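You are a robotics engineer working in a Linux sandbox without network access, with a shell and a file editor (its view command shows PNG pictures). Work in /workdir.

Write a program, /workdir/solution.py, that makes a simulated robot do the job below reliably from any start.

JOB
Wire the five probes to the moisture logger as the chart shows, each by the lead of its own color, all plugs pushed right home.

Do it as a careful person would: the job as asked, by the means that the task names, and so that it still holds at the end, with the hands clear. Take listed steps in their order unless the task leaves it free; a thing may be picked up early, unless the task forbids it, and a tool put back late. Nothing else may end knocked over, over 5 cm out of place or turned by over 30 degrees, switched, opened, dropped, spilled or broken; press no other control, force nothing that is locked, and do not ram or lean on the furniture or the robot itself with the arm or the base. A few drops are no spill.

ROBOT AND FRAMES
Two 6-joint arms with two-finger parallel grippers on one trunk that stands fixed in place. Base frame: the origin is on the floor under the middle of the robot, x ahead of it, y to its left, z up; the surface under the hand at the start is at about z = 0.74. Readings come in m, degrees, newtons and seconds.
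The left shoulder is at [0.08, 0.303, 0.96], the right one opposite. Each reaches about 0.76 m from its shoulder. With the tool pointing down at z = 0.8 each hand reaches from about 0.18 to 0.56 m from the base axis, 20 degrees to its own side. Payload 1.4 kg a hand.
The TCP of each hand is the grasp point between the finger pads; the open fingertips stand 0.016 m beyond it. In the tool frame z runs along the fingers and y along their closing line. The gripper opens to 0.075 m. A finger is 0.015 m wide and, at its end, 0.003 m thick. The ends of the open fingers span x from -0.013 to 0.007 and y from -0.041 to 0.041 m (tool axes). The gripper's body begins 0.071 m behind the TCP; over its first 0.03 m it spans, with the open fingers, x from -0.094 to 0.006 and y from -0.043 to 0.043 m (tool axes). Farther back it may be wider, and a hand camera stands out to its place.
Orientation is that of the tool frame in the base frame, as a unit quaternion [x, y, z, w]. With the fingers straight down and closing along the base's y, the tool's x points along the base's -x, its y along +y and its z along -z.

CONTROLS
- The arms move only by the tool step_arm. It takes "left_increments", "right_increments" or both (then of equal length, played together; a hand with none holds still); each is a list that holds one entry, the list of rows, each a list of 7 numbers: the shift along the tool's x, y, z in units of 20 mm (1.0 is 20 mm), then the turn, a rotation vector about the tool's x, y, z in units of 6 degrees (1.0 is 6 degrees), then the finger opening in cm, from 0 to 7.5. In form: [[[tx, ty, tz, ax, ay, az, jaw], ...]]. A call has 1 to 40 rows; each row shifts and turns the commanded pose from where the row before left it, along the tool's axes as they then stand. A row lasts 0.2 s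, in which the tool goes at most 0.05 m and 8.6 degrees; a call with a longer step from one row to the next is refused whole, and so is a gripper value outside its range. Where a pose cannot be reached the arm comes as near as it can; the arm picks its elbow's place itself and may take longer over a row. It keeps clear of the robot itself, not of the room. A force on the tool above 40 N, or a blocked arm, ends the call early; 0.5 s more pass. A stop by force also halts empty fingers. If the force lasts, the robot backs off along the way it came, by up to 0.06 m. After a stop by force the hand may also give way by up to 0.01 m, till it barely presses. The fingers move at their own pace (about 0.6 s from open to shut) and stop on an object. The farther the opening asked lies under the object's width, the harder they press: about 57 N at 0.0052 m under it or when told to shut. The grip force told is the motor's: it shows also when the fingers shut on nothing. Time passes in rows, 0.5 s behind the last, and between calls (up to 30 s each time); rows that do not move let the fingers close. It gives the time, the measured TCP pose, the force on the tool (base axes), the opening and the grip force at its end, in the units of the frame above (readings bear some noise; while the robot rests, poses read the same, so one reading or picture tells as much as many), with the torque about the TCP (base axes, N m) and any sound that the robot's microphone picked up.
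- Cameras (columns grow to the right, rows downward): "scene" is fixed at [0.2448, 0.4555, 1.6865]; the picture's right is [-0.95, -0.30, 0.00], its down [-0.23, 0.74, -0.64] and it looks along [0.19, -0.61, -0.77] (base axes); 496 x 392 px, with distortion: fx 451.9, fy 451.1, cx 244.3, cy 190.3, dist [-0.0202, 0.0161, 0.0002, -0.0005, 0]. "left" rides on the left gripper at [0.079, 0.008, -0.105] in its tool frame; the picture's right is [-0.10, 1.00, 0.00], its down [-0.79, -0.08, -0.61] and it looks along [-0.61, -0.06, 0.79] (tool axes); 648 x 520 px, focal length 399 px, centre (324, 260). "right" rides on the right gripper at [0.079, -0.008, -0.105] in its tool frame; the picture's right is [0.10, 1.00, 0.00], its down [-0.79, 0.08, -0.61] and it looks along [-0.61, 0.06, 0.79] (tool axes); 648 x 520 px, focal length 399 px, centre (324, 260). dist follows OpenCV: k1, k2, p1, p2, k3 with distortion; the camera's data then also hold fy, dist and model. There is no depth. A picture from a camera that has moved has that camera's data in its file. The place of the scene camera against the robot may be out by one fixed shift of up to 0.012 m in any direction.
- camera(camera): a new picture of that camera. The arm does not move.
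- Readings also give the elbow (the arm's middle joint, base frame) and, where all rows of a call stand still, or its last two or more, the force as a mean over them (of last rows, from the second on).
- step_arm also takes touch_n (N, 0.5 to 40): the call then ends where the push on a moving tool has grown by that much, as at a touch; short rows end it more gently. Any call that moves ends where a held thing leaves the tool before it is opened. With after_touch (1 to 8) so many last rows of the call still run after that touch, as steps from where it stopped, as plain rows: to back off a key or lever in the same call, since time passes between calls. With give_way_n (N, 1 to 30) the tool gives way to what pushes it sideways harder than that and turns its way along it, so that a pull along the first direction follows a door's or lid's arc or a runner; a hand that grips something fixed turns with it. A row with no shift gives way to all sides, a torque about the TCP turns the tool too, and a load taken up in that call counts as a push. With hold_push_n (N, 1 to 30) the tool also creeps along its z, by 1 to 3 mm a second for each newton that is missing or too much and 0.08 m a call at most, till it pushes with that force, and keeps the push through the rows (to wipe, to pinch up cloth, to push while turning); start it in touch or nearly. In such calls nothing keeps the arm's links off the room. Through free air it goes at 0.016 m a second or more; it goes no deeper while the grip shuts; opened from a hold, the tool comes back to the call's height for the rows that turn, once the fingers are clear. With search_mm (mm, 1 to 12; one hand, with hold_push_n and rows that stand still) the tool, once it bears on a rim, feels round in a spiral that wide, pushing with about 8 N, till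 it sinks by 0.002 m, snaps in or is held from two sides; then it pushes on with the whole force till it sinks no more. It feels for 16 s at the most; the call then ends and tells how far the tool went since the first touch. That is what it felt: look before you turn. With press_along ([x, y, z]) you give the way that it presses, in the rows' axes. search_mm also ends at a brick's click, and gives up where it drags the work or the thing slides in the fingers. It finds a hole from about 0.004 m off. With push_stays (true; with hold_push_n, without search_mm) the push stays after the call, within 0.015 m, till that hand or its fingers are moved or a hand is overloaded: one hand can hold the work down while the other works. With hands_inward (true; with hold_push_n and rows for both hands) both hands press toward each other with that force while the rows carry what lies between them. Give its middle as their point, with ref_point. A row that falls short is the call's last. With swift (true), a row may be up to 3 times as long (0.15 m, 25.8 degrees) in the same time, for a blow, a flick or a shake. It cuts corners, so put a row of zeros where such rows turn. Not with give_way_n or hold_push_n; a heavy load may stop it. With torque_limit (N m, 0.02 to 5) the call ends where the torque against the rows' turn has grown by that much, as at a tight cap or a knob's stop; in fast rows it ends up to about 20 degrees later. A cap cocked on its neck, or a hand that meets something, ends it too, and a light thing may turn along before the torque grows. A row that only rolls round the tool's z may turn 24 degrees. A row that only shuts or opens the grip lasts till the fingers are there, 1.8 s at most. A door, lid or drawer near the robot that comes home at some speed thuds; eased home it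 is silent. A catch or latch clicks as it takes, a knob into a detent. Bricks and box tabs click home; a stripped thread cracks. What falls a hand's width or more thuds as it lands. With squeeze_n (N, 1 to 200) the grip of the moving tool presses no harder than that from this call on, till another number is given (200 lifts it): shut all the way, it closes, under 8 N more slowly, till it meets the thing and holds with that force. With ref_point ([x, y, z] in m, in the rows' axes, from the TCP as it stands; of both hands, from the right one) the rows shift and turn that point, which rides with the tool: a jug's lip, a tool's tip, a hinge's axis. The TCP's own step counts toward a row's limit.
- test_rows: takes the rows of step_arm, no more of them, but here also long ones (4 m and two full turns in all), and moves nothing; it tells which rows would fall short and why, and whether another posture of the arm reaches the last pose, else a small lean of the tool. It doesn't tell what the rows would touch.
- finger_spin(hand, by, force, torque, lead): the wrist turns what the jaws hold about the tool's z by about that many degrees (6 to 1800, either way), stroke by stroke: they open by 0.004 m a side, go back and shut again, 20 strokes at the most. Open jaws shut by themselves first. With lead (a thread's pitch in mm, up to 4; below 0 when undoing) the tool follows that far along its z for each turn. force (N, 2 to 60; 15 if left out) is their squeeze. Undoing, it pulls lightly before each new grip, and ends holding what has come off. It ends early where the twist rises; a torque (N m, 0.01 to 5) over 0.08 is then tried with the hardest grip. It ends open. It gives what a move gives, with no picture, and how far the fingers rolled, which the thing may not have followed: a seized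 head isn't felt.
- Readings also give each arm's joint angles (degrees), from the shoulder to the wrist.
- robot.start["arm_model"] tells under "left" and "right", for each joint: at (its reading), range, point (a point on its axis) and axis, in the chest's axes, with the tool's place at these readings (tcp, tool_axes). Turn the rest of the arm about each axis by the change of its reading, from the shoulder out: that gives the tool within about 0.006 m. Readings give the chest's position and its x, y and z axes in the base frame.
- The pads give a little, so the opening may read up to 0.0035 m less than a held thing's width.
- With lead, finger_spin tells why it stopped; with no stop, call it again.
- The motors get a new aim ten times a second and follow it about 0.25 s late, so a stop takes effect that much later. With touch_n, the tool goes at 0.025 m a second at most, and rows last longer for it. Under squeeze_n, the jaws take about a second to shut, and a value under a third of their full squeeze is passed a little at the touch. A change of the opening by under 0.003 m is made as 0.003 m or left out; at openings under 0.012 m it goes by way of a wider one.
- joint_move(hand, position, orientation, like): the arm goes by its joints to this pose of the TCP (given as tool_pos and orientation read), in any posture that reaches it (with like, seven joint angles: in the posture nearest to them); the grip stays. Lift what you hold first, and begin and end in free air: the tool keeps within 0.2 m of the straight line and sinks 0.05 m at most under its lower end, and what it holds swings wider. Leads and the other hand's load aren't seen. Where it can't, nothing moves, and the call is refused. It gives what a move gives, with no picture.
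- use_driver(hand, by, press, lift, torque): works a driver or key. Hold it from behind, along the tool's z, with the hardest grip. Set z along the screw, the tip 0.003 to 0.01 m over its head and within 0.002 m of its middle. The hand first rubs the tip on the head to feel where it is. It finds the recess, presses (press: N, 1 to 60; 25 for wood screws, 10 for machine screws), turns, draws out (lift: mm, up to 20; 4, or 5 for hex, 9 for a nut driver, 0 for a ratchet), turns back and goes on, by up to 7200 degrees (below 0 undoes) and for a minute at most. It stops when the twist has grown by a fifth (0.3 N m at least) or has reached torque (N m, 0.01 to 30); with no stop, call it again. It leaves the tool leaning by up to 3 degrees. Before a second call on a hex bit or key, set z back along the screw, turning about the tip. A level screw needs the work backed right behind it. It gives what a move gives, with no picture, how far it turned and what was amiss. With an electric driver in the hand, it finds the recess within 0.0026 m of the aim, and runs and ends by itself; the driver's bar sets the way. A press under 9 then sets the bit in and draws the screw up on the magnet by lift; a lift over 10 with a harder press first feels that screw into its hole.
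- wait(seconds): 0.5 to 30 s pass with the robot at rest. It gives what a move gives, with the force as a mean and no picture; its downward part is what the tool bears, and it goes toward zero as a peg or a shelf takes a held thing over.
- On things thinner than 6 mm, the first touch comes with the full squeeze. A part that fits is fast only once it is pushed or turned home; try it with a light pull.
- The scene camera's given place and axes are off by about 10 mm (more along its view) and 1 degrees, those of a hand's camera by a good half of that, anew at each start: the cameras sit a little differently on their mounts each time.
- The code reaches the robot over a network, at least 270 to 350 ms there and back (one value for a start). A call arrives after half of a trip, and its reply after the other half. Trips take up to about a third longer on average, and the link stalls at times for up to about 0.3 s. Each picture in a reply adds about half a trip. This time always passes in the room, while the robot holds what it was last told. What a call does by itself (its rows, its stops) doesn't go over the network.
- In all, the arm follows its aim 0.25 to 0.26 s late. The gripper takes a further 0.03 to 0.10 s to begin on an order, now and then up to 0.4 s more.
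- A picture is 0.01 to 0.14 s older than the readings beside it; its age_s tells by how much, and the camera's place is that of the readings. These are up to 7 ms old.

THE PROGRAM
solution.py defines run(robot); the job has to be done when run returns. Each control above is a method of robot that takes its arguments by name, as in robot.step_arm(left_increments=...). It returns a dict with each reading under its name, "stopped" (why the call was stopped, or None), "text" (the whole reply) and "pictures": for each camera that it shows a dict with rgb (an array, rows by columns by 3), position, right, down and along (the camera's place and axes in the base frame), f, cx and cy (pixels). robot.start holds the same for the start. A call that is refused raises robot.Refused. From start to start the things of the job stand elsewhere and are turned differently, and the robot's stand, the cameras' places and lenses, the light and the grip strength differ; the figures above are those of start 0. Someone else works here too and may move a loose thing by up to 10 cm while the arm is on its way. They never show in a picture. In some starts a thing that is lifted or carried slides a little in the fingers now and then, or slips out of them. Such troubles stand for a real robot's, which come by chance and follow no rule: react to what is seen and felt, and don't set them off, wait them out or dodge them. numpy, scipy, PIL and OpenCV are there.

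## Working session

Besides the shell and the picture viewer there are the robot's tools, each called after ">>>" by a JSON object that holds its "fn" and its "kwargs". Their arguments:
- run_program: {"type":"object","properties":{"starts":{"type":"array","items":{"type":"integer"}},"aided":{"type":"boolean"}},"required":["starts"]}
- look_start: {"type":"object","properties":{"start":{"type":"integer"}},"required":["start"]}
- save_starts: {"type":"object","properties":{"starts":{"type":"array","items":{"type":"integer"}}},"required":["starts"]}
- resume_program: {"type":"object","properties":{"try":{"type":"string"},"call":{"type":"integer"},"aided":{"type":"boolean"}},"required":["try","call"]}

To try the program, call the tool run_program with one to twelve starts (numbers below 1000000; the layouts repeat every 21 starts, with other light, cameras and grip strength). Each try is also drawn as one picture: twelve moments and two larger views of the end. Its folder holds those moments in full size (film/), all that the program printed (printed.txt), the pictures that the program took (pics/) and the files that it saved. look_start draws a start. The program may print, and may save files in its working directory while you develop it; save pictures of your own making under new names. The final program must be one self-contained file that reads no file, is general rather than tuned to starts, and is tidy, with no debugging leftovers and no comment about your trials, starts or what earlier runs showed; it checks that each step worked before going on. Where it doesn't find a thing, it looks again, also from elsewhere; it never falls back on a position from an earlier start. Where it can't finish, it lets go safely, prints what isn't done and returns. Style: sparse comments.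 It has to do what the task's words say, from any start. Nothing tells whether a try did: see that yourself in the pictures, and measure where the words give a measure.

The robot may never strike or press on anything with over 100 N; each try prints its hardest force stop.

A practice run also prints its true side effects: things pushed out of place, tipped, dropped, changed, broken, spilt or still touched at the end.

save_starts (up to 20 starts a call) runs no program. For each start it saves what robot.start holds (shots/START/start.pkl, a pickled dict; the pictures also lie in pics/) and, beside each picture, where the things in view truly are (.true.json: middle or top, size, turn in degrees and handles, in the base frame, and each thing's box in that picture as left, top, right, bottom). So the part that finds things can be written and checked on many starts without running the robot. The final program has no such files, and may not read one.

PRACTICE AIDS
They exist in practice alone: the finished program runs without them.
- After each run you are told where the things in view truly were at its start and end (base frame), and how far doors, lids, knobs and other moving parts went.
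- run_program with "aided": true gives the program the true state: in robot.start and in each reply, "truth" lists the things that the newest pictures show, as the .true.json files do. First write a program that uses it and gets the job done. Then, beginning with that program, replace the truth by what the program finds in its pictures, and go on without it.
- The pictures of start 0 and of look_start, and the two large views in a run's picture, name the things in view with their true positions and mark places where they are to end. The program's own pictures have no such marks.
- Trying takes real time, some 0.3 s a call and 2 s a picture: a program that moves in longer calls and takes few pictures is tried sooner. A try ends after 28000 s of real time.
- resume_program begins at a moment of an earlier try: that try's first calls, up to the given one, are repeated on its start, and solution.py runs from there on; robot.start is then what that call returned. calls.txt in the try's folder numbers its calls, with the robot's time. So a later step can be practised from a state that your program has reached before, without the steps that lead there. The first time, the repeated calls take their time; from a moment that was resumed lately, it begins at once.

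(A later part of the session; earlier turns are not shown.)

```bash
cd /workdir && cat src/bench.py
```

```text
def outside(a, b):
    return np.hypot(np.maximum(a, 0), np.maximum(b, 0)) + np.minimum(np.maximum(a, b), 0)


class Bench:
    """Where the logger and the probes stand, and which plugs are in."""

    def __init__(self):
        self.logger = None
        self.sockets, self.homes = {}, {}
        self.block_yaw = 0.0
        self.wiring = {}
        self.seated = set()
        self.tried, self.doubted, self.stalled = [], [], []
        self.plugs = {colour: [] for colour in COLOURS}
        self.cords = {colour: np.zeros((0, 3)) for colour in COLOURS}
        self.places = {colour: [] for colour in COLOURS}
        self.ground = self.chart = self.lid_pattern = None

    def ports(self, logger=None):
        x, y, yaw = self.logger if logger is None else logger
        return np.array([x, y, PORT_Z]) + np.outer(np.arange(-2, 3) * PORT_PITCH, [np.cos(yaw), np.sin(yaw), 0])

    def set_ports(self, points):
        along = points[-1] - points[0]
        self.logger = np.r_[points.mean(axis=0)[:2], np.arctan2(along[1], along[0])]

    def boxes(self):
        """The logger and the wood block: middle, long axis, half length, half width, top."""
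        along = heading(np.degrees(self.logger[2]))
        return [(flat(self.logger) - PORT_SETBACK * np.cross(UP, along), along, 0.12, 0.0425, PORT_Z),
                (flat(self.sockets["green"]), heading(self.block_yaw), 0.07, 0.0475, PROBE_TOP)]

    def lid(self, skew=0, margin=0):
        half = 0.126 + margin, 0.048 + margin
        return level_grid(at_height(self.logger, PORT_Z), np.degrees(self.logger[2]) + skew, half, 0.001)

    def posts(self):
        """All that is round: middle, radius, top."""
        posts = [(hole, 0.008, hole[2] + 0.042) for hole in (self.hole(*key) for key in self.seated)]
        for colour, socket in self.sockets.items():
            posts.append((socket, SOCKET_RADIUS, SOCKET_Z))
            if colour == "white":
                posts += [(socket, 0.029, PROBE_TOP), (socket, 0.052, TABLE + 0.008)]
            elif colour != "green":
                posts.append((socket, 0.05, PROBE_TOP))
        return posts

    def hole(self, colour, end):
        return self.sockets[colour] if end == "probe" else self.ports()[self.wiring[colour]]

    def anchor(self, colour):
        """The top of the one plug of this lead that is in, or None."""
        return next((self.hole(*key) + 0.04 * UP for key in self.seated if key[0] == colour), None)

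    def tug(self, colour, places):
        """The cost of the pull on the seated plug of a lead when the other is brought to these places."""
        span = lengths(flat(places - (places if self.anchor(colour) is None else self.anchor(colour))))
        return np.where(span < 0.38, 200 * np.maximum(span - 0.3, 0), np.inf)

    def expect(self, colour, *places):
        """Forget how a lead lay, and note where to look for it."""
        self.plugs[colour], self.cords[colour] = [], np.zeros((0, 3))
        self.places[colour] = [at_height(place, TABLE) for place in places]

    def lead_room(self, colour, points):
        """The distance of points from the other leads."""
        others = [c for c in COLOURS if c != colour]
        plugs = [centre + np.outer([-0.02, 0, 0.02], axis) for c in others for centre, axis in self.plugs[c]]
        return np.minimum(distances(points, [self.cords[c] for c in others]), distances(points, plugs) - 0.01)

    def clearance(self, points, chart=True):
        """The distance of points from the nearest thing on the table."""
        sides = [(lengths((points - middle)[..., :2]) - radius, top) for middle, radius, top in self.posts()]
        for middle, along, long, wide, top in self.boxes():
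            a, b = abs((points - middle) @ along) - long, abs((points - middle) @ np.cross(UP, along)) - wide
            sides.append((outside(a, b), top))
        room = np.min([outside(side, points[..., 2] - top) for side, top in sides], axis=0)
        if chart and self.chart is not None:
            room = np.minimum(room, self.mapped(self.chart, points) + 0.3 * (points[..., 2] - TABLE))
        return room

    def litter_room(self, points, but):
        """The level distance of each set of points from the loose plugs, leaving out the plug at the given place."""
        room = np.ones(len(points))
        for centre, axis in itertools.chain(*self.plugs.values()):
            offset = points - centre
            gap = outside(abs(offset @ axis) - 0.018, abs(offset @ np.cross(UP, axis)) - PLUG_RADIUS).min(axis=1)
            room = np.where(lengths(but - centre) > 0.006, np.minimum(room, gap), room)
        return room

    def walls(self):
        """Places at the foot of upright faces to lever a pin against, the way into the face, and how little they are liked."""
        for light, (middle, along, long, wide, _) in enumerate(self.boxes()):
            across, drift = np.cross(UP, along), middle - self.homes.setdefault(light, middle)
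            for normal, depth, side, half in ((along, long, across, wide), (across, wide, along, min(long, 0.105))):
                half -= 0.015 + 0.012 * light
                for sign, shift, skew in itertools.product((-1, 1), np.linspace(-half, half, 7), (0, 15, -15)):
                    yield (middle + sign * depth * normal + shift * side + TABLE * UP, turn(UP * np.radians(skew)) @ normal * -sign,
                           5 * light + 35 * abs(shift) + abs(skew) / 6 + 400 * shortfall(sign * normal @ drift, -0.012))
        for colour, socket in self.sockets.items():
            for angle in range(0, 360, 15) if colour not in ("green", "white") else ():
                yield at_height(socket, TABLE) + 0.05 * heading(angle), -heading(angle), 2

    def in_sight(self, view, points):
        """Whether nothing stands between the camera and these points."""
        rise = (view.origin - points) / (view.origin[2] - points[..., 2:])
        seen = np.min([self.clearance(points + rise * h, False) for h in (0.006, 0.02, 0.035, 0.045, 0.06)], axis=0) > 0
        if self.chart is not None:
            seen &= (self.mapped(self.chart, points) > 0) & (self.mapped(self.ground, points) > -0.012)
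        return seen

    @staticmethod
    def mapped(grid, points):
        return sample(grid, (points[..., 1::-1] - MAP_CORNER[::-1]) / MAP_CELL)

    def footing(self, points):
        """How much free table there is round these points."""
        return np.minimum(self.clearance(points), self.mapped(self.ground, points))

    def note(self, view):
        """Bring the places of the probes and the logger up to date with a picture."""
        for colour, uv in find_sockets(view):
            socket = view.on_plane(uv, SOCKET_Z)
            if ((colour, "probe") not in self.seated and norm(socket - view.origin) < 0.4
                    and 0.01 < norm(socket - self.sockets[colour]) < 0.13):
                log('  SOCKET MOVED', view.n, colour, socket * 1000)
                self.sockets[colour] = socket
        self.track_logger(view)

    def empty_holes(self, view):
        """Which of the holes that should have a plug in them are seen to be empty."""
        seen = [(colour, "port", uv, PORT_Z) for uv in find_rings(view) for colour in COLOURS]
        seen += [(colour, "probe", uv, SOCKET_Z) for colour, uv in find_sockets(view)]
        return self.seated & {(colour, end) for colour, end, uv, z in seen
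                              if norm(view.on_plane(uv, z) - self.hole(colour, end)) < 0.01}

    def shown(self, view, points):
        return view.shows(points) & self.in_sight(view, points) & (lengths(points - view.origin) < 0.42)

    def track_logger(self, view):
        """Find the lid's print in a picture and follow the logger if it has moved. False if it is not found."""
        def fit(skew, reach):
            return (*match(pattern(view, self.lid(skew, reach)), self.lid_pattern), skew)

        if view.shows(self.lid()).mean() < 0.2 or norm(view.origin - self.ports()[2]) > 0.45:
            return False
        score, shift, skew = fit(0, 0.008)
        log('  lid', view.n, round(float(score), 2), shift, 'share', view.shows(self.lid()).mean().round(2))
        if score < 0.44:
            score, shift, skew = max((fit(skew, 0.14) for skew in range(-30, 31, 3)), key=lambda f: f[0] - abs(f[2]) / 300)
            log('  lid wide', round(float(score), 2), shift, skew)
        if score > 0.44 and (skew or norm(shift) > 6):
            yaw = self.logger[2] + np.radians(skew)
            self.logger = np.r_[self.logger[:2] + (turn(UP * yaw) @ np.r_[shift, 0])[:2] / 1000, yaw]
            log('  LOGGER MOVED', self.logger * 1000)
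        return score > 0.44

    def map_table(self, views):
        """Distances to the table's rim and to the foot of the chart, and how the wood block is turned."""
        points = np.dstack(np.meshgrid(*(np.arange(n) * MAP_CELL + c for n, c in zip(MAP_SIZE, MAP_CORNER)),
                                       [TABLE], indexing="ij"))
        bare = np.any([view.shows(points) & (sample(view.table, view.project(points)) > 0.5) for view in views], axis=0)
        disc = cv2.getStructuringElement(cv2.MORPH_ELLIPSE, (9, 9))
        room = self.clearance(points, False)
        top = cv2.morphologyEx(np.uint8(bare | (room < 0.015)), cv2.MORPH_OPEN, np.ones((3, 3)))
        top = cv2.morphologyEx(top, cv2.MORPH_CLOSE, disc)
        behind = points[..., 0] > self.logger[0] + 0.12
        top[behind & (room < 0.06)] = 1
        labels = cv2.connectedComponents(top)[1]
        top = labels == np.median(labels[room < 0])

        def distance(mask):
            inner, outer = (cv2.distanceTransform(np.uint8(m), cv2.DIST_L2, 5) for m in (mask, ~mask))
            return (inner - outer) * MAP_CELL

        self.ground = distance(top)
        self.chart = distance(top | (points[..., 0] < self.logger[0] + 0.22) | (abs(points[..., 1] - self.logger[1]) > 0.4))
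        self.turn_block(views)

    def turn_block(self, views):
        rim = np.array([(a * 0.066, b * 0.0435, 0) for a in np.linspace(-1, 1, 13) for b in np.linspace(-1, 1, 9)
                        if max(abs(a), abs(b)) == 1])
        yaws = np.arange(0, 180, 1.5)
        points = at_height(self.sockets["green"], PROBE_TOP) + rim @ turns(UP, np.radians(yaws)).transpose(0, 2, 1)
        misses = sum(np.sum(view.shows(points) & (sample(view.shade("wood"), view.project(points)) < 0), axis=1)
                     for view in views if view.shows(self.sockets["green"]))
        if np.ndim(misses):
            self.block_yaw = yaws[sum(np.roll(misses, k) * (6 - abs(k)) for k in range(-5, 6)).argmin()]

    def guess_sockets(self, sights):
        """Place the probes roughly. False if one is missing."""
        middle = self.ports()[2]
        for colour in COLOURS:
            points = np.reshape([view.on_plane(uv, SOCKET_Z) for view, _, sockets, _ in sights
                                 for c, uv in sockets if c == colour], (-1, 3))
            points = points[(lengths(points - middle) < 0.5) & (abs(points[:, 0] - middle[0]) < 0.26)]
            if len(points):
                close = lengths(points[:, None] - points) < 0.04
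                self.sockets[colour] = np.median(points[close[close.sum(axis=1).argmax()]], axis=0)
        return len(self.sockets) == len(COLOURS)

    def calibrate(self, arms, tips, sights, loose):
        """Fit the errors of the arms and cameras together with the places of the ports, sockets and plugs."""
        things = [(c, "socket", socket) for c, socket in self.sockets.items()]
        things += [(c, "plug", centre) for c, plugs in self.plugs.items() for centre, _ in plugs]
        places = np.array([place for _, _, place in things]).reshape(-1, 3)
        marks = []
        for view, rings, sockets, plugs in sights:
            seen = []
            for kind, found, reach in (("socket", sockets, 0.05 if loose else 0.015), ("plug", plugs, 0.02)):
                for colour, uv in found:
                    gaps = [(norm(view.on_plane(uv, place[2]) - place), k) for k, (*name, place) in enumerate(things)
                            if name == [colour, kind]]
                    if gaps and min(gaps)[0] < reach:
                        seen.append((5 + min(gaps)[1], uv))
            points = view.on_plane(rings, PORT_Z)
            row = row_of_ports(points)
            if row is not None:
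                seen += enumerate(rings[row])
            elif not loose:
                gaps = lengths(points[:, None] - self.ports())
                seen += [(gap.argmin(), uv) for gap, uv in zip(gaps, rings) if gap.min() < 0.012]
            if seen:
                marks.append((view, [k for k, _ in seen], np.array([uv for _, uv in seen])))
        errors = np.r_[np.radians([1, 1, 1, 2, 1.5, 3]), [0.01] * 3, np.radians([0.7] * 3), 0.008, 0.004, 0.003]
        spread = np.r_[errors, errors, 0.1, 0.1, 0.3, [0.1] * 2 * len(places)]
        prior = np.r_[np.zeros(30), self.logger, places[:, :2].ravel()]

        @functools.lru_cache(4)
        def cameras(arm, _):
            return {view: arm.eye(*arm.pose(view.q)) for view, _, _ in marks if view.arm is arm}

        def misses(x):
            arms[0].errors, arms[1].errors, self.logger, places[:, :2] = x[:15], x[15:30], x[30:33], x[33:].reshape(-1, 2)
            points, out = np.vstack([self.ports(), places]), [(x - prior) / spread]
            for view, which, uv in marks:
                view.origin, view.axes = cameras(view.arm, view.arm.errors.tobytes())[view]
                out.append((view.project(points[which]) - uv).ravel())
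            for view, uv in tips:
                view.origin, view.axes = view.arm.eye(np.zeros(3), np.eye(3))
                out.append((view.project(FINGERTIPS) - uv).ravel())
            return np.concatenate(out)

        fit = least_squares(misses, np.r_[arms[0].errors, arms[1].errors, prior[30:]], x_scale=spread,
                            loss="soft_l1" if loose else "cauchy", f_scale=2.0, max_nfev=25)
        left = misses(fit.x)[len(prior):]
        self.sockets = dict(zip(self.sockets, places))
        for view, *_ in sights:
            view.place()
        log('calibrated', len(left), np.median(abs(left)).round(2), np.mean(abs(left) > 3).round(2), self.logger * 1000, {c: s[:2] * 1000 for c, s in self.sockets.items()})
        for arm in arms: log(arm.side, np.degrees(arm.errors[:6]), arm.errors[6:9] * 1000, np.degrees(arm.errors[9:12]), arm.errors[12:] * 1000)
```

```bash
cd /workdir && cat src/plan.py
```

```text
def hand_points():
    """Points on the shut fingers, the gripper's body and the camera (tool axes), and the finger each moves with."""
    z, flank, thick = np.array(FINGER[::-1]).T
    points = []
    for h in np.linspace(0.016, -0.054, 8):
        back = np.interp(h, z, flank)
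        points += [(x, sign * np.interp(h, z, thick), h, sign)
                   for x in np.linspace(0.007, back, 2 - int(back / 0.02)) for sign in (-1, 1)]
    points += itertools.product(np.linspace(-0.094, 0.006, 6), np.linspace(-0.05, 0.05, 6), (-0.062, -0.1), [0])
    points += [(x, y, z, 0) for x, z in ((0.03, -0.085), (0.055, -0.088), (0.08, -0.09), (0.1, -0.1), (0.108, -0.125))
               for y in (-0.028, -0.01, 0.01, 0.028)]
    return np.array(points)[:, :3], np.outer(np.array(points)[:, 3], [0, 0.5, 0])


HAND, HAND_OPENS = hand_points()


def hand_at(p, R, opening):
    return p[..., None, :] + (HAND + np.multiply.outer(opening, HAND_OPENS)) @ np.swapaxes(R, -1, -2)


def hand_room(bench, points):
    return np.minimum(bench.clearance(points).min(axis=-1), points[..., HAND[:, 2] < -0.02, 2].min(axis=-1) - TABLE)


def grasp_pose(centre, axis, part, tilt):
    """The pose that pinches a level part with the fingertips down on what it lies on."""
    R = np.stack([axis, np.cross(axis, UP), 0 * axis - UP], axis=-1) @ tilt
    corners = np.array([(x, y * (part.radius + 0.003), 0.016) for x in (-0.004, 0.007) for y in (-1, 1)])
    up = R[..., 2, :]
    depth = (part.height + (up @ corners.T).min(axis=-1)) / up[..., 2]
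    return centre - part.setback * axis - depth[..., None] * R[..., 2], R


def one_rod(centre, axis):
    return centre[None], axis[None], np.zeros(1)


def batches(costs, possible, size):
    """The indices of the possible choices, the cheapest first, in parts of that size."""
    order = np.argsort(costs)
    order = order[possible[order]][:40 * size]
    return [order[k:k + size] for k in range(0, len(order), size)]


def plan_grasp(arm, bench, rods, part, angles):
    """The cheapest grasp of one of the rods (middles, axes, costs) at one of the angles (skew, lean, pitch, cost)."""
    centres, axes, costs = (np.repeat(item, len(angles), axis=0) for item in rods)
    tilts = np.tile(Rot.from_euler("ZXY", angles[:, :3], degrees=True).as_matrix(), (len(rods[0]), 1, 1))
    p, R = grasp_pose(centres, axes, part, tilts)
    above = p - HOVER * R[..., 2]
    margin = np.minimum(arm.margin(p, R), arm.margin(above, R))
    costs = costs + np.tile(angles[:, 3], len(rods[0])) + 0.3 * shortfall(margin, 10)
    costs += sum(20 * (lengths(centres - part.setback * axes - place) < 0.015) for place in bench.tried)
    best = Grasp(np.inf)
    for some in batches(costs, margin > 2, 100):
        if costs[some[0]] > best.cost:
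            break
        for spare, penalty in ((0.018, 0), (0.011, 2)):
            skew = np.arctan2(abs(tilts[some, 0, 1]), abs(tilts[some, 1, 1]))
            opening = np.minimum((2 * part.radius + spare + 0.01 * np.sin(skew)) / np.cos(skew), 0.055)
            low = hand_at(p[some] + 0.005 * UP * (part is CORD), R[some], opening)
            room = np.minimum(hand_room(bench, low), hand_room(bench, hand_at(above[some], R[some], opening)))
            room = np.minimum(room, bench.litter_room(low[:, :8], centres[some]) + 0.002)
            total = np.where(room > 0.002, costs[some] + penalty + 600 * shortfall(room, 0.012), np.inf)
            if total.min() < best.cost:
                k = some[total.argmin()]
                best = Grasp(total.min(), arm, centres[k], axes[k], part, tilts[k], opening[total.argmin()], angles, k // len(angles))
    return best


def pivot_path(wall, held, goal, shares, lever=LEVER):
    """Poses that carry the pinch up and toward a wall, round the pin's tip, from one angle of the plug to another.

    wall holds the place of the tip, the way into the wall and how far the hand leans at first, once or for many walls.
    The plug ends just so steep that its pin, and not its body, touches the wall.
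    """
    tip, inward, first = wall
    share = np.reshape(shares, (-1,) + (1,) * np.ndim(tip))
    lean = np.radians(first + (goal + STEEPEST - 92 - first) * share ** 2)
    slope = np.radians(STEEPEST + (first + 90 - held - STEEPEST) * (1 - share) ** 2)
    x, z = inward * np.cos(lean) - UP * np.sin(lean), -UP * np.cos(lean) - inward * np.sin(lean)
    R = np.stack([x, np.cross(z, x), z], axis=-1)
    pinch = UP * (0.005 * share + lever * np.sin(slope)) - inward * (lever * np.cos(slope) + PIN_RADIUS * np.sin(slope))
    return tip + pinch - R @ PINCH, R


def plan_pivot(arm, bench, colour, held, goal, start):
    """The cheapest wall at which a plug, held at that angle to the fingers, can be levered round to the goal."""
    styles = ((0, 0.009), (9, 0.009), (18, 0.009), (9, 0.019), (18, 0.019))
    feet, inward, costs, flatter, height = (np.array(part) for part in zip(*(
        wall + style for wall, style in itertools.product(bench.walls(), styles))))
    walls = feet + np.outer(height, UP), inward, (max(held - 60, goal + STEEPEST - 92) - flatter)[:, None]
    costs += flatter / 7 + 150 * (height - 0.009) + 15 * lengths(flat(feet - start)) + bench.tug(colour, feet)
    costs += 200 * shortfall(bench.lead_room(colour, feet - 0.02 * inward), 0.02)
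    costs += sum(4 * (lengths(flat(feet - place)) < 0.05) for place in bench.stalled)
    p, R = pivot_path(walls, held, goal, np.linspace(0, 1, 4))
    p, R = np.vstack([p, p[[0, 3]] - 0.025 * inward + [[0 * UP], [0.05 * UP]]]), R[[0, 1, 2, 3, 0, 3]]
    margin = arm.margin(p.reshape(-1, 3), R.reshape(-1, 3, 3)).reshape(len(p), -1).min(axis=0)
    costs += 0.3 * shortfall(margin, 10)
    best = np.inf, None
    for part in batches(costs, margin > 3, 30):
        if costs[part[0]] >= best[0]:
            break
        room = bench.clearance(hand_at(p[:, part], R[:, part], 0.013))
        room = np.min([room[..., HAND[:, 2] < -0.02].min(axis=(0, 2)), room[4].min(axis=1),
                       bench.clearance(walls[0][part] - 0.05 * inward[part]) - 0.02], axis=0)
        total = np.where(room > 0.002, costs[part] + 400 * shortfall(room, 0.01), np.inf)
        if total.min() < best[0]:
            best = total.min(), [item[part[total.argmin()]] for item in walls]
    return best


def plan_seat(arm, bench, hole, plug, trail, used=()):
    """The cost and the axes of the best way to hold a plug (tip and axis in the tool's axes) upright over a hole.

    The camera should look along the trail, past the seated plugs, and not from a side that it has used in vain.
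    """
    outward = unit(flat(hole) - arm.base)
    rolls = np.arange(-100, 101, 10)
    R = turns(UP, np.radians(rolls)) @ frame(-UP, -outward) @ frame(plug[1], np.array([1.0, 0, 0])).T
    p, sides = hole - R @ plug[0], -outward @ turns(UP, -np.radians(rolls))
    margin = np.minimum(arm.margin(p + 0.025 * UP, R), arm.margin(p - 0.04 * UP, R))
    room = bench.clearance(hand_at(p - PIN_LENGTH * UP, R, 0.024)[:, HAND[:, 2] < -0.02]).min(axis=-1)
    costs = abs(rolls) / 60 + 2 * (1 + sides @ trail) + 0.3 * shortfall(margin, 15) + 300 * shortfall(room, 0.02)
    for offset in (flat(bench.hole(*key) - hole) for key in bench.seated):
        costs += 150 * shortfall(abs(np.cross(sides, offset) @ UP), 0.028) * (abs(sides @ offset - 0.06) < 0.05)
    costs += sum(8 * (sides @ unit(flat(side)) > 0.88) for side in used)
    # The joints give under the push, and the robot stops an arm that has given by about 0.38 rad.
    lever = R @ (plug[0] - arm.kin.wrist)
    pitch = 1.6 * norm(flat(hole) - arm.base) / STIFFNESS[1] + (lever + abs(arm.kin.links[2]) * R[:, :, 2]) @ outward / STIFFNESS[3]
    costs += 0.6 * shortfall(0.38 / np.hypot(pitch, lever @ np.cross(UP, outward) / STIFFNESS[4]), 27)
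    costs[(margin < 2) | (room < 0.002)] = np.inf
    return costs.min(), R[costs.argmin()]


def held_at(angle):
    """The tip and the axis, in the tool's axes, of a plug that points so many degrees away from the fingers."""
    axis = turn([0, np.radians(angle), 0]) @ UP
    return PINCH + (LEVER - 0.002) * axis, axis


def gripped(grasp):
    tip, axis = held_at(np.sign(grasp.tilt[0, 0]) * np.degrees(np.arccos(grasp.tilt[0, 2])))
    return tip + grasp.part.setback * axis, axis


def grasp_angles(skews, leans, pitches, extra):
    """Rows of skew, lean, pitch and cost. Fingers that both lean and point back reach only the top of a rod."""
    angles = np.array(list(itertools.product(skews, leans, pitches)), float)
    slant, lean, pitch = abs(np.sin(np.radians(angles[:, 0]))), abs(angles[:, 1]), angles[:, 2]
    return np.column_stack([angles, (3 + lean / 2) * slant + 6 * slant ** 2 + extra(slant, lean, pitch)])


SKEWS = np.array([0, 18, -18, 36, -36, 52, -52])
CORD_ANGLES = grasp_angles(
    np.r_[SKEWS, SKEWS + 180], (0, 8, -8, 15, -15), (0, 12, -12, 24, -24, -36),
    lambda slant, lean, pitch: (lean / 4.5) ** 2 + abs(pitch) / 15 + shortfall(pitch, -12) * (0.1 + 2 * slant + lean / 8))
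PLUG_ANGLES = grasp_angles(
    np.r_[SKEWS, SKEWS + 180], (0, 8, -8, 16, -16, 24, -24), (0, 12, -12, 24, -24, -33, 31),
    lambda slant, lean, pitch: (lean / 12) ** 2 + abs(pitch) / 15 + 20 * ((lean > 8) & (pitch < -12)))
NECK_ANGLES = np.vstack([grasp_angles(
    SKEWS[:3] + back, range(-42, 43, 7), pitches,
    lambda slant, lean, pitch: 6 + (lean / 22) ** 4 + abs(pitch) / 15 + shortfall(pitch, -12) * lean / 40)
    for back, pitches in ((0, (-12, 0, 10, 18, 25, 31)), (180, (0, -12, -24, -33)))])
PIN_FIRST_ANGLES = grasp_angles(
    range(-36, 37, 12), range(-12, 13, 6), (-15, -8, 0, 8, 15, 22),
    lambda slant, lean, pitch: (lean / 6) ** 2 + abs(pitch - 15) / 10 + shortfall(pitch, 0) / 2 + 20 * ((lean > 8) & (pitch < -12)))


def roll_of(arm):
    p, R = arm.pose()
    return roll_to(arm, p, turn(np.cross(-UP, R[:, 2])).T @ R[:, 0])


def roll_to(arm, p, toward):
    """The roll, within the wrist's range, that turns the camera from the base's side to that side."""
    inward = unit(arm.base - flat(p))
    return np.clip(np.arctan2(np.cross(inward, toward)[2], inward @ toward), -1.88, 1.88)


def hanging_pose(arm, p, roll):
    """The pose at p, or nearer to the base if need be, that leans away from the base no more than it must."""
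    inward = unit(arm.base - flat(p))
    R = turns(np.cross(UP, inward), np.radians(np.arange(121))) @ frame(-UP, turn(UP * roll) @ inward)
    for back in np.arange(0, 0.3, 0.01):
        margin = arm.margin(p + back * inward, R)
        if margin.max() > 4:
            break
    return p + back * inward, R[np.minimum(margin, 12).argmax()]


def glide(arm, start, end, count):
    """Hanging poses from one point and roll to another, starting and ending gently."""
    shares = 0.5 - 0.5 * np.cos(np.linspace(0, np.pi, count + 1)[1:])
    return [hanging_pose(arm, x[:3], x[3]) for x in np.r_[start] + np.outer(shares, np.r_[end] - np.r_[start])]


def dangling(arm, point, roll, plug):
    """The hanging pose at which the cord of a held plug comes down from that point."""
    return hanging_pose(arm, point + 0.06 * flat(hanging_pose(arm, point, roll)[1] @ plug[1]), roll)


def overreach(arm, points):
    return 200 * np.maximum(lengths(points - arm.kin.point[1]) - 0.71, 0)


def lanes(bench, length, gaps, skews, straights=(1,)):
    """Lines of points that lead away from the logger's ends; after a straight part they bend away from the robot."""
    middle, along = bench.boxes()[0][:2]
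    back = np.cross(UP, along)
    sign, gap, shift, skew, straight = np.array(list(itertools.product(
        (-1, 1), gaps, np.linspace(-0.06, 0.06, 9), skews, straights))).T[..., None, None]
    bend = np.radians(skew) + np.clip((np.arange(0, length, LANE_STEP)[:, None] - straight) / 0.07, 0, 1.7)
    steps = LANE_STEP * (sign * np.cos(bend) * along + np.sin(bend) * back)
    tips = middle + sign * (0.12 + gap) * along + shift * back + TABLE * UP
    return tips + np.cumsum(steps, axis=1) - steps


def pick_costs(centres, axes, seats):
    """How awkward it is to plug in plugs that lie about so. seats tells for each arm how awkward all but the grasp is."""
    costs = 0
    for near in axes @ turns(UP, np.radians([-18, 0, 18])):
        options = []
        for skew in SKEWS[:5]:
            pose = grasp_pose(centres + 0.015 * near, near, PLUG, Rot.from_euler("ZY", (skew, 10), degrees=True).as_matrix())
            options += [min(seat, 30) + abs(skew) / 10 + np.clip(10 - arm.margin(*pose), 0, 16) for arm, seat in seats.items()]
        costs += np.min(options, axis=0) / 3
    return costs


def spot_costs(bench, colour, lines, seats):
    """How bad a place the start of each line is for the pin of a plug."""
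    tips, outs, beds = lines[:, 0], (lines[:, 1] - lines[:, 0]) / LANE_STEP, (lines[:, :2] + lines[:, 1:3]) / 2
    costs = pick_costs(tips + LEVER * outs + PLUG_RADIUS * UP, -outs, seats)
    costs += 300 * shortfall(bench.footing(beds).min(axis=1), 0.06)
    costs += 400 * shortfall(bench.lead_room(colour, beds).min(axis=1), 0.035)
    return costs + 30 * lengths(flat(tips - bench.hole(colour, "port"))) + 15 * lengths(flat(tips - bench.hole(colour, "probe")))


def resting_pose(arm, bench, line, plug):
    """The pose and the roll that put a held plug, or else a cord, down at the start of a line; None if there are none."""
    out = unit(line[1] - line[0])
    toward = np.cross(UP, out) * np.sign(out[1]) if plug is None else -out * np.sign(plug[1][0])
    place = line[0] + (LEVER if plug is None else norm(plug[0] - PINCH)) * out + 0.02 * UP
    roll = roll_to(arm, place, toward)
    p, R = hanging_pose(arm, place, roll)
    if plug is not None:
        ends = np.array([plug[0], plug[0] - 0.014 * plug[1], plug[0] - 0.045 * plug[1], [0, 0, 0.016]]) @ R[2]
        p[2] = TABLE - np.min(ends - [0, 0.005, 0.005, 0.001])
    if (norm(flat(p - place)) < 0.005 and R[:, 0] @ toward > 0.7 and arm.margin(np.array([p, p + 0.08 * UP]), R).min() > 2
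            and hand_room(bench, hand_at(p, R, 0.024)) > 0.004):
        return (p, R), roll
    return None


def plan_place(arm, bench, colour, plug, seats):
    """The best way to put the loose plug of a lead down beside the logger, its cord running back to the seated one."""
    lines = lanes(bench, 0.125, (0.08, 0.11, 0.14, 0.18, 0.22, 0.26), range(-180, 180, 20))
    back = flat(bench.anchor(colour) - lines[:, 1])
    bend = np.arccos(np.clip(np.sum(back * (lines[:, 1] - lines[:, 0]), axis=1) / lengths(back) / LANE_STEP, -1, 1))
    costs = spot_costs(bench, colour, lines, seats) + 60 * shortfall(bench.mapped(bench.ground, lines[:, 3:]).min(axis=1), 0.11)
    costs += bench.tug(colour, lines[:, 2]) + 80 * shortfall(lengths(back), 0.23) + 3 * bend ** 2
    best = Lay(np.inf)
    for k in np.argsort(costs)[:400]:
        if costs[k] >= best.cost:
            break
        rest = resting_pose(arm, bench, lines[k], plug)
        if rest and costs[k] + 30 * (1 + rest[0][1][2, 2]) < best.cost:
            best = Lay(costs[k] + 30 * (1 + rest[0][1][2, 2]), [rest[0]], rest[1], lines[k, :2])
    return best


def plan_lay(arm, bench, colour, plug, seats):
    """The best way to lay out a whole lead that hangs by one plug, or else by its cord, along the table's front."""
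    lines = lanes(bench, LEAD_LENGTH, (0.04, 0.06, 0.09), (-12, 0, 12), (0.2, 0.26, 0.32, 0.38, 0.44))
    slopes = lines + np.outer(LANE_STEP * np.arange(lines.shape[1]) - 0.045, UP)
    costs = spot_costs(bench, colour, lines, seats) + overreach(arm, slopes).max(axis=1) / 2
    for weight, room, wanted in ((300, bench.mapped(bench.ground, lines), 0.08), (200, bench.clearance(lines[:, 3:]), 0.04),
                                 (200, bench.lead_room(colour, lines), 0.04)):
        costs += weight * shortfall(room.min(axis=1), wanted + 0.03 * (plug is None))
    for k in np.argsort(costs)[:200]:
        rest = resting_pose(arm, bench, lines[k], plug)
        if rest:
            pose, roll = rest
            poses = [hanging_pose(arm, p, roll) if plug is None else dangling(arm, p, roll, plug) for p in slopes[k, :3:-1]]
            return Lay(costs[k], poses + [pose], roll, lines[k])
    return Lay(np.inf)


def beds(bench, colour, end, seats, reach=0.27):
    """Lines round one hole of a lead on which its other plug may come to rest: their costs, points and ways out."""
    outs = circle(1.0, 180)
    lines = at_height(bench.hole(colour, end), TABLE) + reach * np.linspace(1, 1.55, 6)[:, None] * outs[:, None]
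    room = np.minimum(bench.clearance(lines), bench.mapped(bench.ground, lines) - 0.02)
    costs = 300 * shortfall(room.min(axis=1), 0.08) + 400 * shortfall(bench.lead_room(colour, lines).min(axis=1), 0.04)
    costs += 50 * np.maximum(lines[:, 3, 0] - bench.logger[0] - 0.05, 0) + pick_costs(lines[:, 1] + PLUG_RADIUS * UP, outs, seats)
    costs += sum(1.5 * (outs @ unit(flat(bench.hole(*key) - bench.hole(colour, end))) > 0.9) for key in bench.seated)
    return costs + 5 * lengths(flat(lines[:, 3] - bench.hole(colour, other(end)))), lines, outs


def plan_trail(arm, bench, colour, end, plug, seats):
    """The best way to bring a lead that hangs by one plug down to that plug's hole, the rest trailing on the table."""
    costs, lines, outs = beds(bench, colour, end, seats)
    costs += overreach(arm, lines[:, -1] + 0.45 * UP)
    k, hole = costs.argmin(), bench.hole(colour, end)
    roll = roll_to(arm, hole, -outs[k])
    poses = [dangling(arm, p, roll, plug) for p in np.linspace(lines[k, -1] + 0.45 * UP, hole + 0.12 * UP, 14)]
    return Lay(costs[k], poses, roll, lines[k])


def plan_haul(arm, bench, colour, way, side):
    """The way to pull a plug that hangs over the table's rim up onto it, with the cord held so far from the seated plug."""
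    anchor, back = bench.anchor(colour), np.cross(UP, bench.boxes()[0][1])
    roll = roll_to(arm, anchor + way * back, side * back)
    poses = [hanging_pose(arm, anchor + (way - 0.005) * (np.cos(a) * back + np.sin(a) * UP), roll) for a in (0.7, 0.5, 0.35, 0.2)]
    poses[1:] = [pose for pose in poses[1:] if hand_room(bench, hand_at(*pose, 0.024)) > 0.01]
    return Lay(30 * (1 + poses[-1][1][2, 2]), poses, roll, np.tile(anchor - 0.06 * back, (4, 1)))


def plan_draw(arm, bench, colour, end, way, side, seats):
    """The best way to lay out the loose plug of a lead whose other plug is in, with the cord held so far from that.

    The loose end leaves the fingers on that side of the tool's x. A long loose end trails, and its plug lands nearer.
    """
    if way < 0.21:
        return plan_haul(arm, bench, colour, way, side)
    best, foot = Lay(np.inf), at_height(bench.anchor(colour), TABLE)
    reach = np.interp(way, [0.24, 0.31], [0.12, 0.27])
    for cost, line, out in sorted(zip(*beds(bench, colour, other(end), seats, reach)), key=lambda bed: bed[0])[:40]:
        place = foot + (way - np.interp(way, [0.24, 0.31], [0.05, 0.11])) * out + 0.035 * UP
        roll = roll_to(arm, place, side * out)
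        p, R = hanging_pose(arm, place, roll)
        while hand_room(bench, hand_at(p, R, 0.024)) < 0.01:
            p = p + 0.01 * UP
        cost += 100 * norm(p - place) + 30 * (1 + R[2, 2])
        if cost < best.cost:
            best = Lay(cost, [hanging_pose(arm, foot + (way - 0.06) * out + 0.15 * UP, roll), (p, R)], roll, line)
    return best


def cord_rods(bench, cord, axes, way, others, best_way):
    """Where a traced cord may be pinched: level rods that point along it, their costs, and the way to each."""
    offsets, further = cord - cord[:, None], way - way[:, None]
    near = lengths(offsets) < 0.02
    sense = np.sum(near * further * np.sum(offsets * axes[:, None], axis=2), axis=1)
    level = flat(axes) * np.where(sense < 0, -1, 1)[:, None]
    room = np.minimum(bench.clearance(cord), cord[:, 2] - TABLE)
    centres = cord - np.outer(np.minimum(room - CORD_RADIUS, 0.012), UP)
    costs = 80 * abs(way - best_way) + 100 * shortfall(way, best_way - 0.1) + 15 * axes[:, 2] ** 2 + 15 * np.any(near & (abs(further) > 0.06), axis=1)
    costs += 1500 * shortfall(distances(centres, others), 0.025) + 3 * (centres[:, 2] > TABLE + 0.008)
    some = np.unique(np.rint(cord / 0.015), axis=0, return_index=True)[1]
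    return (centres[some], level[some] / lengths(level[some])[:, None], costs[some]), way[some]


def sliding_poses(arm, bench, tips):
    """The cost and the poses that lead the shut fingertips through these points, leaning no more than they must."""
    leans, best = np.arange(0, 46, 3), (np.inf, None)
    for roll in np.radians([-100, -60, 0, 60, 100]):
        poses = []
        for tip in tips:
            inward = unit(arm.base - flat(tip))
            R = turns(np.cross(UP, inward), np.radians(leans)) @ frame(-UP, turn(UP * roll) @ inward)
            p = tip - R @ FINGERTIPS.mean(axis=0)
            reached = np.minimum(arm.margin(p, R), arm.margin(p + 0.03 * UP, R)) > 4
            if reached.any():
                poses.append((p[reached.argmax()], R[reached.argmax()]))
        if len(poses) == len(tips):
            room = min(hand_room(bench, hand_at(p, R, 0.0)) for p, R in poses)
            cost = 20 * (1 + poses[0][1][2, 2]) + 400 * max(0.015 - room, 0)
            if room > 0.005 and cost < best[0]:
                best = cost, poses
    return best


def plan_drag(arm, bench, cord, axes, way):
    """The best way to hook a cord with the shut fingers and to drag it over the table to where it can be grasped."""
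    def trouble(points):
        return 150 * np.maximum(lengths(flat(points - arm.base)) - 0.52, 0) + 200 * shortfall(bench.footing(points), 0.06)

    some = np.unique(np.rint(cord / 0.02), axis=0, return_index=True)[1]
    some = some[(cord[some, 2] < TABLE + 0.008) & (abs(way[some] - way.max() / 2) < way.max() / 2 - 0.03)]
    node, angle, length = np.reshape(list(itertools.product(some, range(24), (0.05, 0.08, 0.11))), (-1, 3)).T
    points, toward = at_height(cord[node.astype(int)], TABLE + 0.002), circle(1.0, 24)[angle.astype(int)]
    square = abs(np.cross(axes[node.astype(int)], toward)[:, 2])
    paths = np.linspace(points - toward * 0.02 / np.maximum(square, 0.7)[:, None], points + toward * length[:, None], 6, axis=1)
    costs = trouble(paths[:, -1]) + 10 * (1 - square) + sum(5 * (lengths(points - place) < 0.03) for place in bench.tried)
    possible = (square > 0.7) & (bench.footing(paths).min(axis=1) > 0.018) & (trouble(paths[:, -1]) < trouble(points) - 4)
    best = Lay(np.inf)
    for k, in batches(costs, possible, 1):
        cost, poses = sliding_poses(arm, bench, paths[k]) if costs[k] < best.cost else (np.inf, None)
        if costs[k] + cost < best.cost:
            best = Lay(costs[k] + cost, poses, None, np.array([points[k], paths[k, -1]]))
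    return best
```

```bash
cd /workdir && sed -n 1,350p src/job.py
```

```text
class Unfinished(Exception):
    pass


class Job:
    def __init__(self, robot):
        self.robot = robot
        self.arms = [Arm(robot, side) for side in ("left", "right")]
        self.bench = Bench()
        self.busy = None

    def park(self, arm):
        outward = heading(60 * arm.sign)
        p = arm.base + 0.3 * outward + 1.05 * UP
        arm.travel(p, arm.upright(p, -outward, 25))

    def use(self, arm):
        if self.busy not in (None, arm):
            self.park(self.busy)
            arm.settle()
        self.busy = arm
        return arm

    def nearest(self, point):
        return min(self.arms, key=lambda arm: norm(arm.base - flat(point)) - 0.06 * (arm is self.busy))

    def glance(self, target, distance=0.3, roll=0, arm=None):
        """A picture from above the target, or None if no arm gets there."""
        arm = arm or self.nearest(target)
        inward = unit(arm.base - flat(target))
        for lean, extra in sorted(itertools.product(range(0, 55, 6), range(-100, 101, 20)),
                                  key=lambda c: c[0] + abs(c[1]) / 2):
            R = arm.upright(target, turn(UP * np.radians(roll + extra)) @ inward, lean)
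            eye, axes = arm.eye(np.zeros(3), R)
            sight = axes @ unit([0, -0.3, 1])
            p = target - sight * max(distance, (0.9 + eye[2] - target[2]) / max(-sight[2], 0.3)) - eye
            if arm.margin(p, R) > 4:
                arm.jaw = 7.5
                self.use(arm).travel(p, R)
                return arm.look()
        return None

    def survey(self):
        """Find the logger, the probes, the table's rim and the leads, and calibrate both arms on the way."""
        bench, sights, tips = self.bench, [], []

        def note(view):
            if view is not None:
                sights.append((view, find_rings(view), find_sockets(view), []))

        self.use(self.arms[1])
        for arm in self.arms:
            for bearing, radius, lean in ((50, 0.3, 3), (30, 0.42, 10), (0, 0.42, 10), (0, 0.23, 0),
                                          (-40, 0.29, 3), (-32, 0.42, 10)):
                outward = heading(bearing * arm.sign)
                p = arm.base + radius * outward + UP
                self.use(arm).travel(p, arm.upright(p, -outward, lean))
                note(arm.look())
        for attempt in range(6):
            points = max((view.on_plane(rings, PORT_Z) for view, rings, *_ in sights[::-1]),
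                         key=lambda points: len(points) + 10 * (row_of_ports(points) is not None))
            if row_of_ports(points) is not None:
                bench.set_ports(points[row_of_ports(points)])
                break
            if len(points):
                note(self.glance(np.median(points, axis=0), 0.36, (0, 40, -40)[attempt % 3]))
        else:
            raise Unfinished("the logger was not found")
        ports = bench.ports()
        main = self.nearest(ports[2])
        for arm in sorted(self.arms, key=lambda arm: arm is main):
            if arm is main:
                shots = [(ports[0], 0.24, 70), (ports[1], 0.22, 10), (ports[2] + [0.06, 0, 0], 0.32, 0),
                         (ports[3], 0.22, -20), (ports[4], 0.24, -75)]
            else:
                end = ports[0 if arm.sign > 0 else 4]
                shots = [(end + [0.05, 0, 0], 0.3, 50), (end, 0.28, 0), (end + [0.1, 0.1 * arm.sign, 0], 0.28, -60)]
            for shot in [(ports[2] + [0.1, 0.48 * arm.sign, 0], 0.38, 0)] + shots:
                note(self.glance(*shot, arm))
            own = [view for view, *_ in sights if view.arm is arm]
            pixels = find_fingertips(own)
            if pixels is not None:
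                tips.append((own[0], pixels))
        for roll, aside in itertools.product((40, -40, 0), (0, -0.28, 0.28)):
            if bench.guess_sockets(sights):
                break
            note(self.glance(ports[2] + [0.12, aside, 0], 0.26, roll))
        else:
            raise Unfinished("not every probe was found")
        for loose in (True, False):
            bench.calibrate(self.arms, tips, sights, loose)
        views = [view for view, *_ in sights]
        bench.map_table(views)
        for colour in COLOURS:
            bench.plugs[colour] = merge_plugs(views, colour, bench)
            for view, _, _, plugs in sights:
                plugs += [(colour, view.project(centre)) for centre, *_ in find_plugs(view, colour, bench)]
        bench.calibrate(self.arms, tips, sights, False)
        bench.map_table(views)
        lid = bench.lid()
        bench.lid_pattern = pattern(max(views, key=lambda view: view.shows(lid).mean() - norm(view.origin - ports[2]) / 2), lid)
        for colour in COLOURS:
            bench.plugs[colour] = merge_plugs(views, colour, bench)
            bench.cords[colour] = trace_cord(find_cord(views, colour, bench, TABLE + 0.009, 0.6), None)[0]
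            bench.places[colour] = [centre for centre, _ in bench.plugs[colour]] or list(bench.cords[colour][::50])
        for view in views:
            bench.note(view)
        self.study_chart(main)

    def study_chart(self, arm):
        for aside, lean in itertools.product((0, 0.15, -0.15, 0.3, -0.3), (38, 46)):
            outward = unit(flat(self.bench.ports()[2]) + [0.4, aside, 0] - arm.base)
            p = arm.base + 0.36 * outward + 1.05 * UP
            arm.jaw = 0
            self.use(arm).travel(p, arm.upright(p, -outward, lean))
            self.bench.wiring = read_chart(arm.look())
            if self.bench.wiring:
                return
        raise Unfinished("the chart could not be read")

    def inspect(self, target, distance=0.3, rolls=(0,)):
        views = list(filter(None, (self.glance(target, distance, roll) for roll in rolls)))
        for view in views:
            self.bench.note(view)
        return views

    def spot_plugs(self, colour, views):
        bench = self.bench
        bench.plugs[colour] = merge_plugs(views, colour, bench)[:2 if bench.anchor(colour) is None else 1]
        bench.places[colour] = [centre for centre, _ in bench.plugs[colour]] or bench.places[colour]
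        log('located', colour, *[str(c * 1000) + str(a[:2] * 100) for c, a in bench.plugs[colour]], len(views), 'views', views and true_all(views[0], colour, self))
        return views

    def locate(self, colour):
        """Look for the loose plugs of a lead where they are expected."""
        views = []
        for target in self.bench.places[colour]:
            if not any(self.bench.shown(view, target + circle(0.04, 8)).mean() > 0.7 for view in views):
                views += self.inspect(target)
        return self.spot_plugs(colour, views)

    def traced(self, colour, views):
        """A cord's points, directions and ways; a loose lead is first taken to lie flat on the table."""
        anchor = self.bench.anchor(colour)
        for top, least in ((TABLE + 0.009, 0.6), (0.93, 1.0))[anchor is not None:]:
            cord, axes, way = trace_cord(find_cord(views, colour, self.bench, top, least), anchor)
            if way.max(initial=0) > 0.25:
                break
        return cord, axes, way

    def search(self, colour):
        """Follow the cord of a lead in pictures from three sides: from where it is expected, else all over the table."""
        bench, views, visited = self.bench, [], []
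        anchor, known, middle = bench.anchor(colour), bench.places[colour], at_height(bench.ports()[2], TABLE)
        if anchor is None:
            grid = [middle + [x, y, 0] for x in (0, 0.27) for y in np.arange(-0.5, 0.51, 0.25)]
            targets = known + sorted(grid, key=lambda place: norm(place - (known + [middle])[0]))
        else:
            targets = [anchor + 0.25 * (place - anchor) for place in known[:1]] + [anchor] + known + list(anchor + circle(0.15, 4))
        while targets and (anchor is None or len(views) < 9):
            target = targets.pop(0)
            if distances(flat(target), visited) < 0.08:
                continue
            visited.append(flat(target))
            first = self.inspect(target, 0.38)
            if first and cord_mask(first[0], colour).sum() > 150:
                views = views[-6:] + first + self.inspect(target, 0.38, (80, -80))
                cord, _, way = self.traced(colour, views)
                log('  traced', colour, [view.n for view in views], len(way), way.max(initial=0).round(2))
                if len(way) and (way.max() > 0.25 if anchor is None else
                                 way.max() > 0.38 or bench.mapped(bench.ground, cord[way.argmax()]) < 0.008):
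                    break
                targets[:0] = cord[np.argsort(way)[-1:]]
        return self.spot_plugs(colour, views)

    def seat_costs(self, colour, end):
        """For each arm: the cost of plugging into that hole, and the best angle between the plug and the fingers."""
        hole = self.bench.hole(colour, end)
        return {arm: min((plan_seat(arm, self.bench, hole, held_at(angle - 4), heading(0))[0] + (angle - 19) ** 2 / 30, angle)
                         for angle in range(22, 44, 3)) for arm in self.arms}

    def seats(self, colour, end):
        """For each arm: the usual cost of standing a plug up and plugging it into that hole."""
        hole = self.bench.hole(colour, end)
        return {arm: cost + (plan_pivot(arm, self.bench, colour, 78, goal, hole)[0] if cost < np.inf else 0)
                for arm, (cost, goal) in self.seat_costs(colour, end).items()}

    def plan_plugging(self, colour, end):
        """The best way to pick up a plug of a lead and to stand it up for that hole: extra cost, grasp and angle."""
        bench, best = self.bench, (np.inf, None, None)
        usual = min(*self.seats(colour, end).values(), 30)
        for arm, (seat, goal) in self.seat_costs(colour, end).items():
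            for centre, axis in bench.plugs[colour]:
                grasp = plan_grasp(arm, bench, one_rod(centre, axis), PLUG, PIN_FIRST_ANGLES)
                cost = seat + grasp.cost - usual
                if cost < best[0]:
                    cost += plan_pivot(arm, bench, colour, angle_of(gripped(grasp)), goal, centre)[0]
                    log('    option', arm.side, centre * 1000, 'seat', round(seat, 1), goal, 'grasp', round(grasp.cost, 1), 'usual', round(usual, 1), 'extra', round(cost, 1))
                    if cost < best[0]:
                        best = cost, grasp, goal
        return best

    def plan_put_down(self, arm, colour, end, plug):
        plan = plan_lay if self.bench.anchor(colour) is None else plan_place
        return plan(arm, self.bench, colour, plug, self.seats(colour, end))

    def plan_by_plug(self, colour, end):
        """The best grasp of a plug or its neck for moving a lead."""
        best = np.inf, Grasp(np.inf)
        kinds = (PLUG, PLUG_ANGLES), (NECK, NECK_ANGLES)
        for kind, arm, (centre, axis) in itertools.product(kinds, self.arms, self.bench.plugs[colour]):
            grasp = plan_grasp(arm, self.bench, one_rod(centre, axis), *kind)
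            if grasp.cost < best[0]:
                cost = grasp.cost + self.plan_put_down(arm, colour, end, gripped(grasp)).cost
                log('  by plug', arm.side, centre * 1000, *np.round([grasp.cost, cost], 1))
                if cost < best[0]:
                    best = cost, grasp
        return best[1]

    def plan_by_cord(self, colour, end, views, traced):
        """The best grasp of the cord for moving a lead, the way along the cord to it, and how to lay the lead out."""
        bench, anchor, best = self.bench, self.bench.anchor(colour), (np.inf, Grasp(np.inf), None, None)
        others = [find_cord(views, c, bench) for c in COLOURS if c != colour]
        rods, ways = cord_rods(bench, *traced, others, traced[2].max() / 2 if anchor is None else 0.34)
        for arm in self.arms:
            grasp = plan_grasp(arm, bench, rods, CORD, CORD_ANGLES)
            if grasp.arm:
                lay = (self.plan_put_down(arm, colour, end, None) if anchor is None else
                       plan_draw(arm, bench, colour, end, ways[grasp.which], np.sign(grasp.tilt[0, 0]), self.seats(colour, end)))
                log('  by cord', arm.side, grasp.centre * 1000, *np.round([grasp.cost, lay.cost, ways[grasp.which]], 2))
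                if grasp.cost + lay.cost < best[0]:
                    best = grasp.cost + lay.cost, grasp, ways[grasp.which], lay
        return best[1:]

    def sight_rod(self, view, colour, grasp, cord):
        """The middle and the axis of the plug or the piece of cord that is about to be grasped, or None."""
        if grasp.part is CORD:
            across = np.cross(UP, grasp.axis)
            shift = cord_shift(view, colour, grasp.centre + cord, across)
            return None if shift is None else (grasp.centre + shift * across, grasp.axis)
        seen = [plug[:2] for plug in find_plugs(view, colour, self.bench)
                if plug[1] @ grasp.axis > 0.7 and norm(plug[0] - grasp.centre) < 0.02]
        return min(seen, key=lambda plug: norm(plug[0] - grasp.centre), default=None)

    def approach(self, grasp, colour):
        """Come down over a plug or a cord, looking at it twice. Gives the grasp as it then stands, or None."""
        bench, arm, cord = self.bench, self.use(grasp.arm), self.bench.cords[colour] - grasp.centre
        spot = grasp.centre - grasp.part.setback * grasp.axis
        doubts, tries = (sum(norm(place - spot) < 0.015 for place in places) for places in (bench.doubted, bench.tried))
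        arm.settle()
        for gap, go in ((HOVER, arm.travel), (0.024, arm.move)):
            p, R = grasp_pose(grasp.centre, grasp.axis, grasp.part, grasp.tilt)
            arm.jaw = 100 * grasp.opening
            go(p - gap * R[:, 2], R)
            view = arm.look()
            seen = self.sight_rod(view, colour, grasp, cord[lengths(cord - 0.006 * UP) < 0.02])
            log('  seen', view.n, seen and ((seen[0] - grasp.centre) * 1000, seen[1][:2] * 100))
            if seen:
                grasp = grasp._replace(centre=seen[0], axis=seen[1])
            if gap == HOVER and not (seen or doubts) and view.shows(grasp.centre + np.outer([-0.022, 0, 0.022], grasp.axis)).all():
                bench.doubted.append(spot)
                return None
            if gap == HOVER and grasp.part is PLUG and tries < 2 and crowding(view, grasp.centre, grasp.axis) > 0.16:
                log('! crowded')
                bench.tried.append(spot)
                return None
            if arm.margin(*grasp_pose(grasp.centre, grasp.axis, grasp.part, grasp.tilt)) < -1:
                alike = grasp.angles[np.cos(np.radians(grasp.angles[:, 0])) * grasp.tilt[0, 0] > 0]
                grasp = plan_grasp(arm, bench, one_rod(grasp.centre, grasp.axis), grasp.part, alike)
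                log('! replan', round(grasp.cost, 1))
                if grasp.arm is None:
                    bench.tried.append(spot)
                    return None
        return grasp

    def pinch(self, grasp):
        """Set the fingers down round a part of a lead, shut them and lift it. False if they then hold nothing."""
        arm, part = grasp.arm, grasp.part
        p, R = grasp_pose(grasp.centre, grasp.axis, part, grasp.tilt)
        p = p + (0.008 * abs(grasp.tilt[0, 1]) - 0.002) * grasp.axis * (part is PLUG)
        # A leaning hand shuts toward its lower finger, which stays where it stands on the table.
        p = p + R[:, 1] * np.clip(0.9 * R[2, 1], -0.5, 0.5) * min(grasp.opening / 2 - part.radius, 0.009)
        arm.move(p - 0.014 * R[:, 2], R, rest=1)
        if norm(np.cross(arm.pose()[0] - p, R[:, 2])) > 0.002:
            arm.inch(arm.joints(p - 0.012 * R[:, 2], R) - arm.q - arm.slack, 2)
        arm.move(p - 0.004 * UP, R, 0.006)
        if arm.pose()[0][2] < p[2] - 0.002:
            arm.move(p - 0.01 * UP, R, 0.006, 1)
        for _ in range(3 if grasp.centre[2] < TABLE + 0.008 else 0):
            if arm.rise(-0.004 - 0.004 * (abs(R[2, 1]) > 0.2)) > -0.002:
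                break
        log('  off', R.T @ (arm.pose()[0] - p) * 1000)
        if abs(R[2, 1]) > 0.1 and part is not PLUG:
            arm.grip(1.25, squeeze_n=20)
            arm.rise(-0.006)
            log('  off2', R.T @ (arm.pose()[0] - p) * 1000, arm.look().n)
        arm.grip(0, squeeze_n=20)
        arm.grip(0, 2, squeeze_n=part.squeeze)
        log('  off3', R.T @ (arm.pose()[0] - p) * 1000)
        if arm.holds(part):
            arm.move(p - (HOVER if part is PLUG else 0.02) * R[:, 2], R, 0.015)
        log('  holds', arm.holds(part), arm.opening)
        return arm.holds(part)

    def pick_up(self, planned, colour):
        """Take a lead by a plug or by its cord. Gives the grasp as it was made, or None."""
        log('grasp', planned.arm.side, planned.part.radius, planned.centre * 1000, 'cost', round(planned.cost, 1), Rot.from_matrix(planned.tilt).as_euler('ZXY', degrees=True), planned.opening)
        bench, grasp = self.bench, self.approach(planned, colour)
        if grasp and self.pinch(grasp):
            bench.expect(colour, *bench.places[colour])
            grasp.arm.tether = bench.anchor(colour)
            return grasp
        if grasp:
            bench.tried.append(planned.centre - planned.part.setback * planned.axis)
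            self.let_go(grasp.arm)
        return None

    def let_go(self, arm):
        arm.held = arm.tether = None
        arm.grip(2.4)
        p, R = arm.pose()
        arm.move(p + 0.05 * UP, R, 0.012, 0)

    def lower(self, arm):
        """Bring what the arm may still hold down to just over whatever stands below it."""
        p, R = arm.pose()
        places = p - np.outer(np.arange(0, p[2] - TABLE - 0.045, 0.01), UP)
        if arm.holds() and len(places):
            free = (hand_room(self.bench, hand_at(places, R, 0.024)) > 0.03) & (arm.margin(places, R) > 0)
            arm.move(places[max(np.cumprod(free).sum() - 1, 0)], R, 0.015)

    def leave(self, arm, colour, places):
        """Let go of a lead, which is to lie at these places, or else somewhere under the hand."""
        if places is None:
            self.lower(arm)
        self.bench.expect(colour, *([arm.tip()] + self.bench.places[colour][:2] if places is None else places))
        self.let_go(arm)

    def convey(self, arm, *stages):
        """Follow lists of poses one after the other. False as soon as the lead is lost."""
        for poses in stages:
            arm.follow([pose for a, b in zip([arm.pose()] + poses, poses) for pose in arm.line(a, b, 0.022)], 4)
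            if not arm.holds():
                log('! LOST')
                return False
        return True

    def hoist(self, arm, lay):
```

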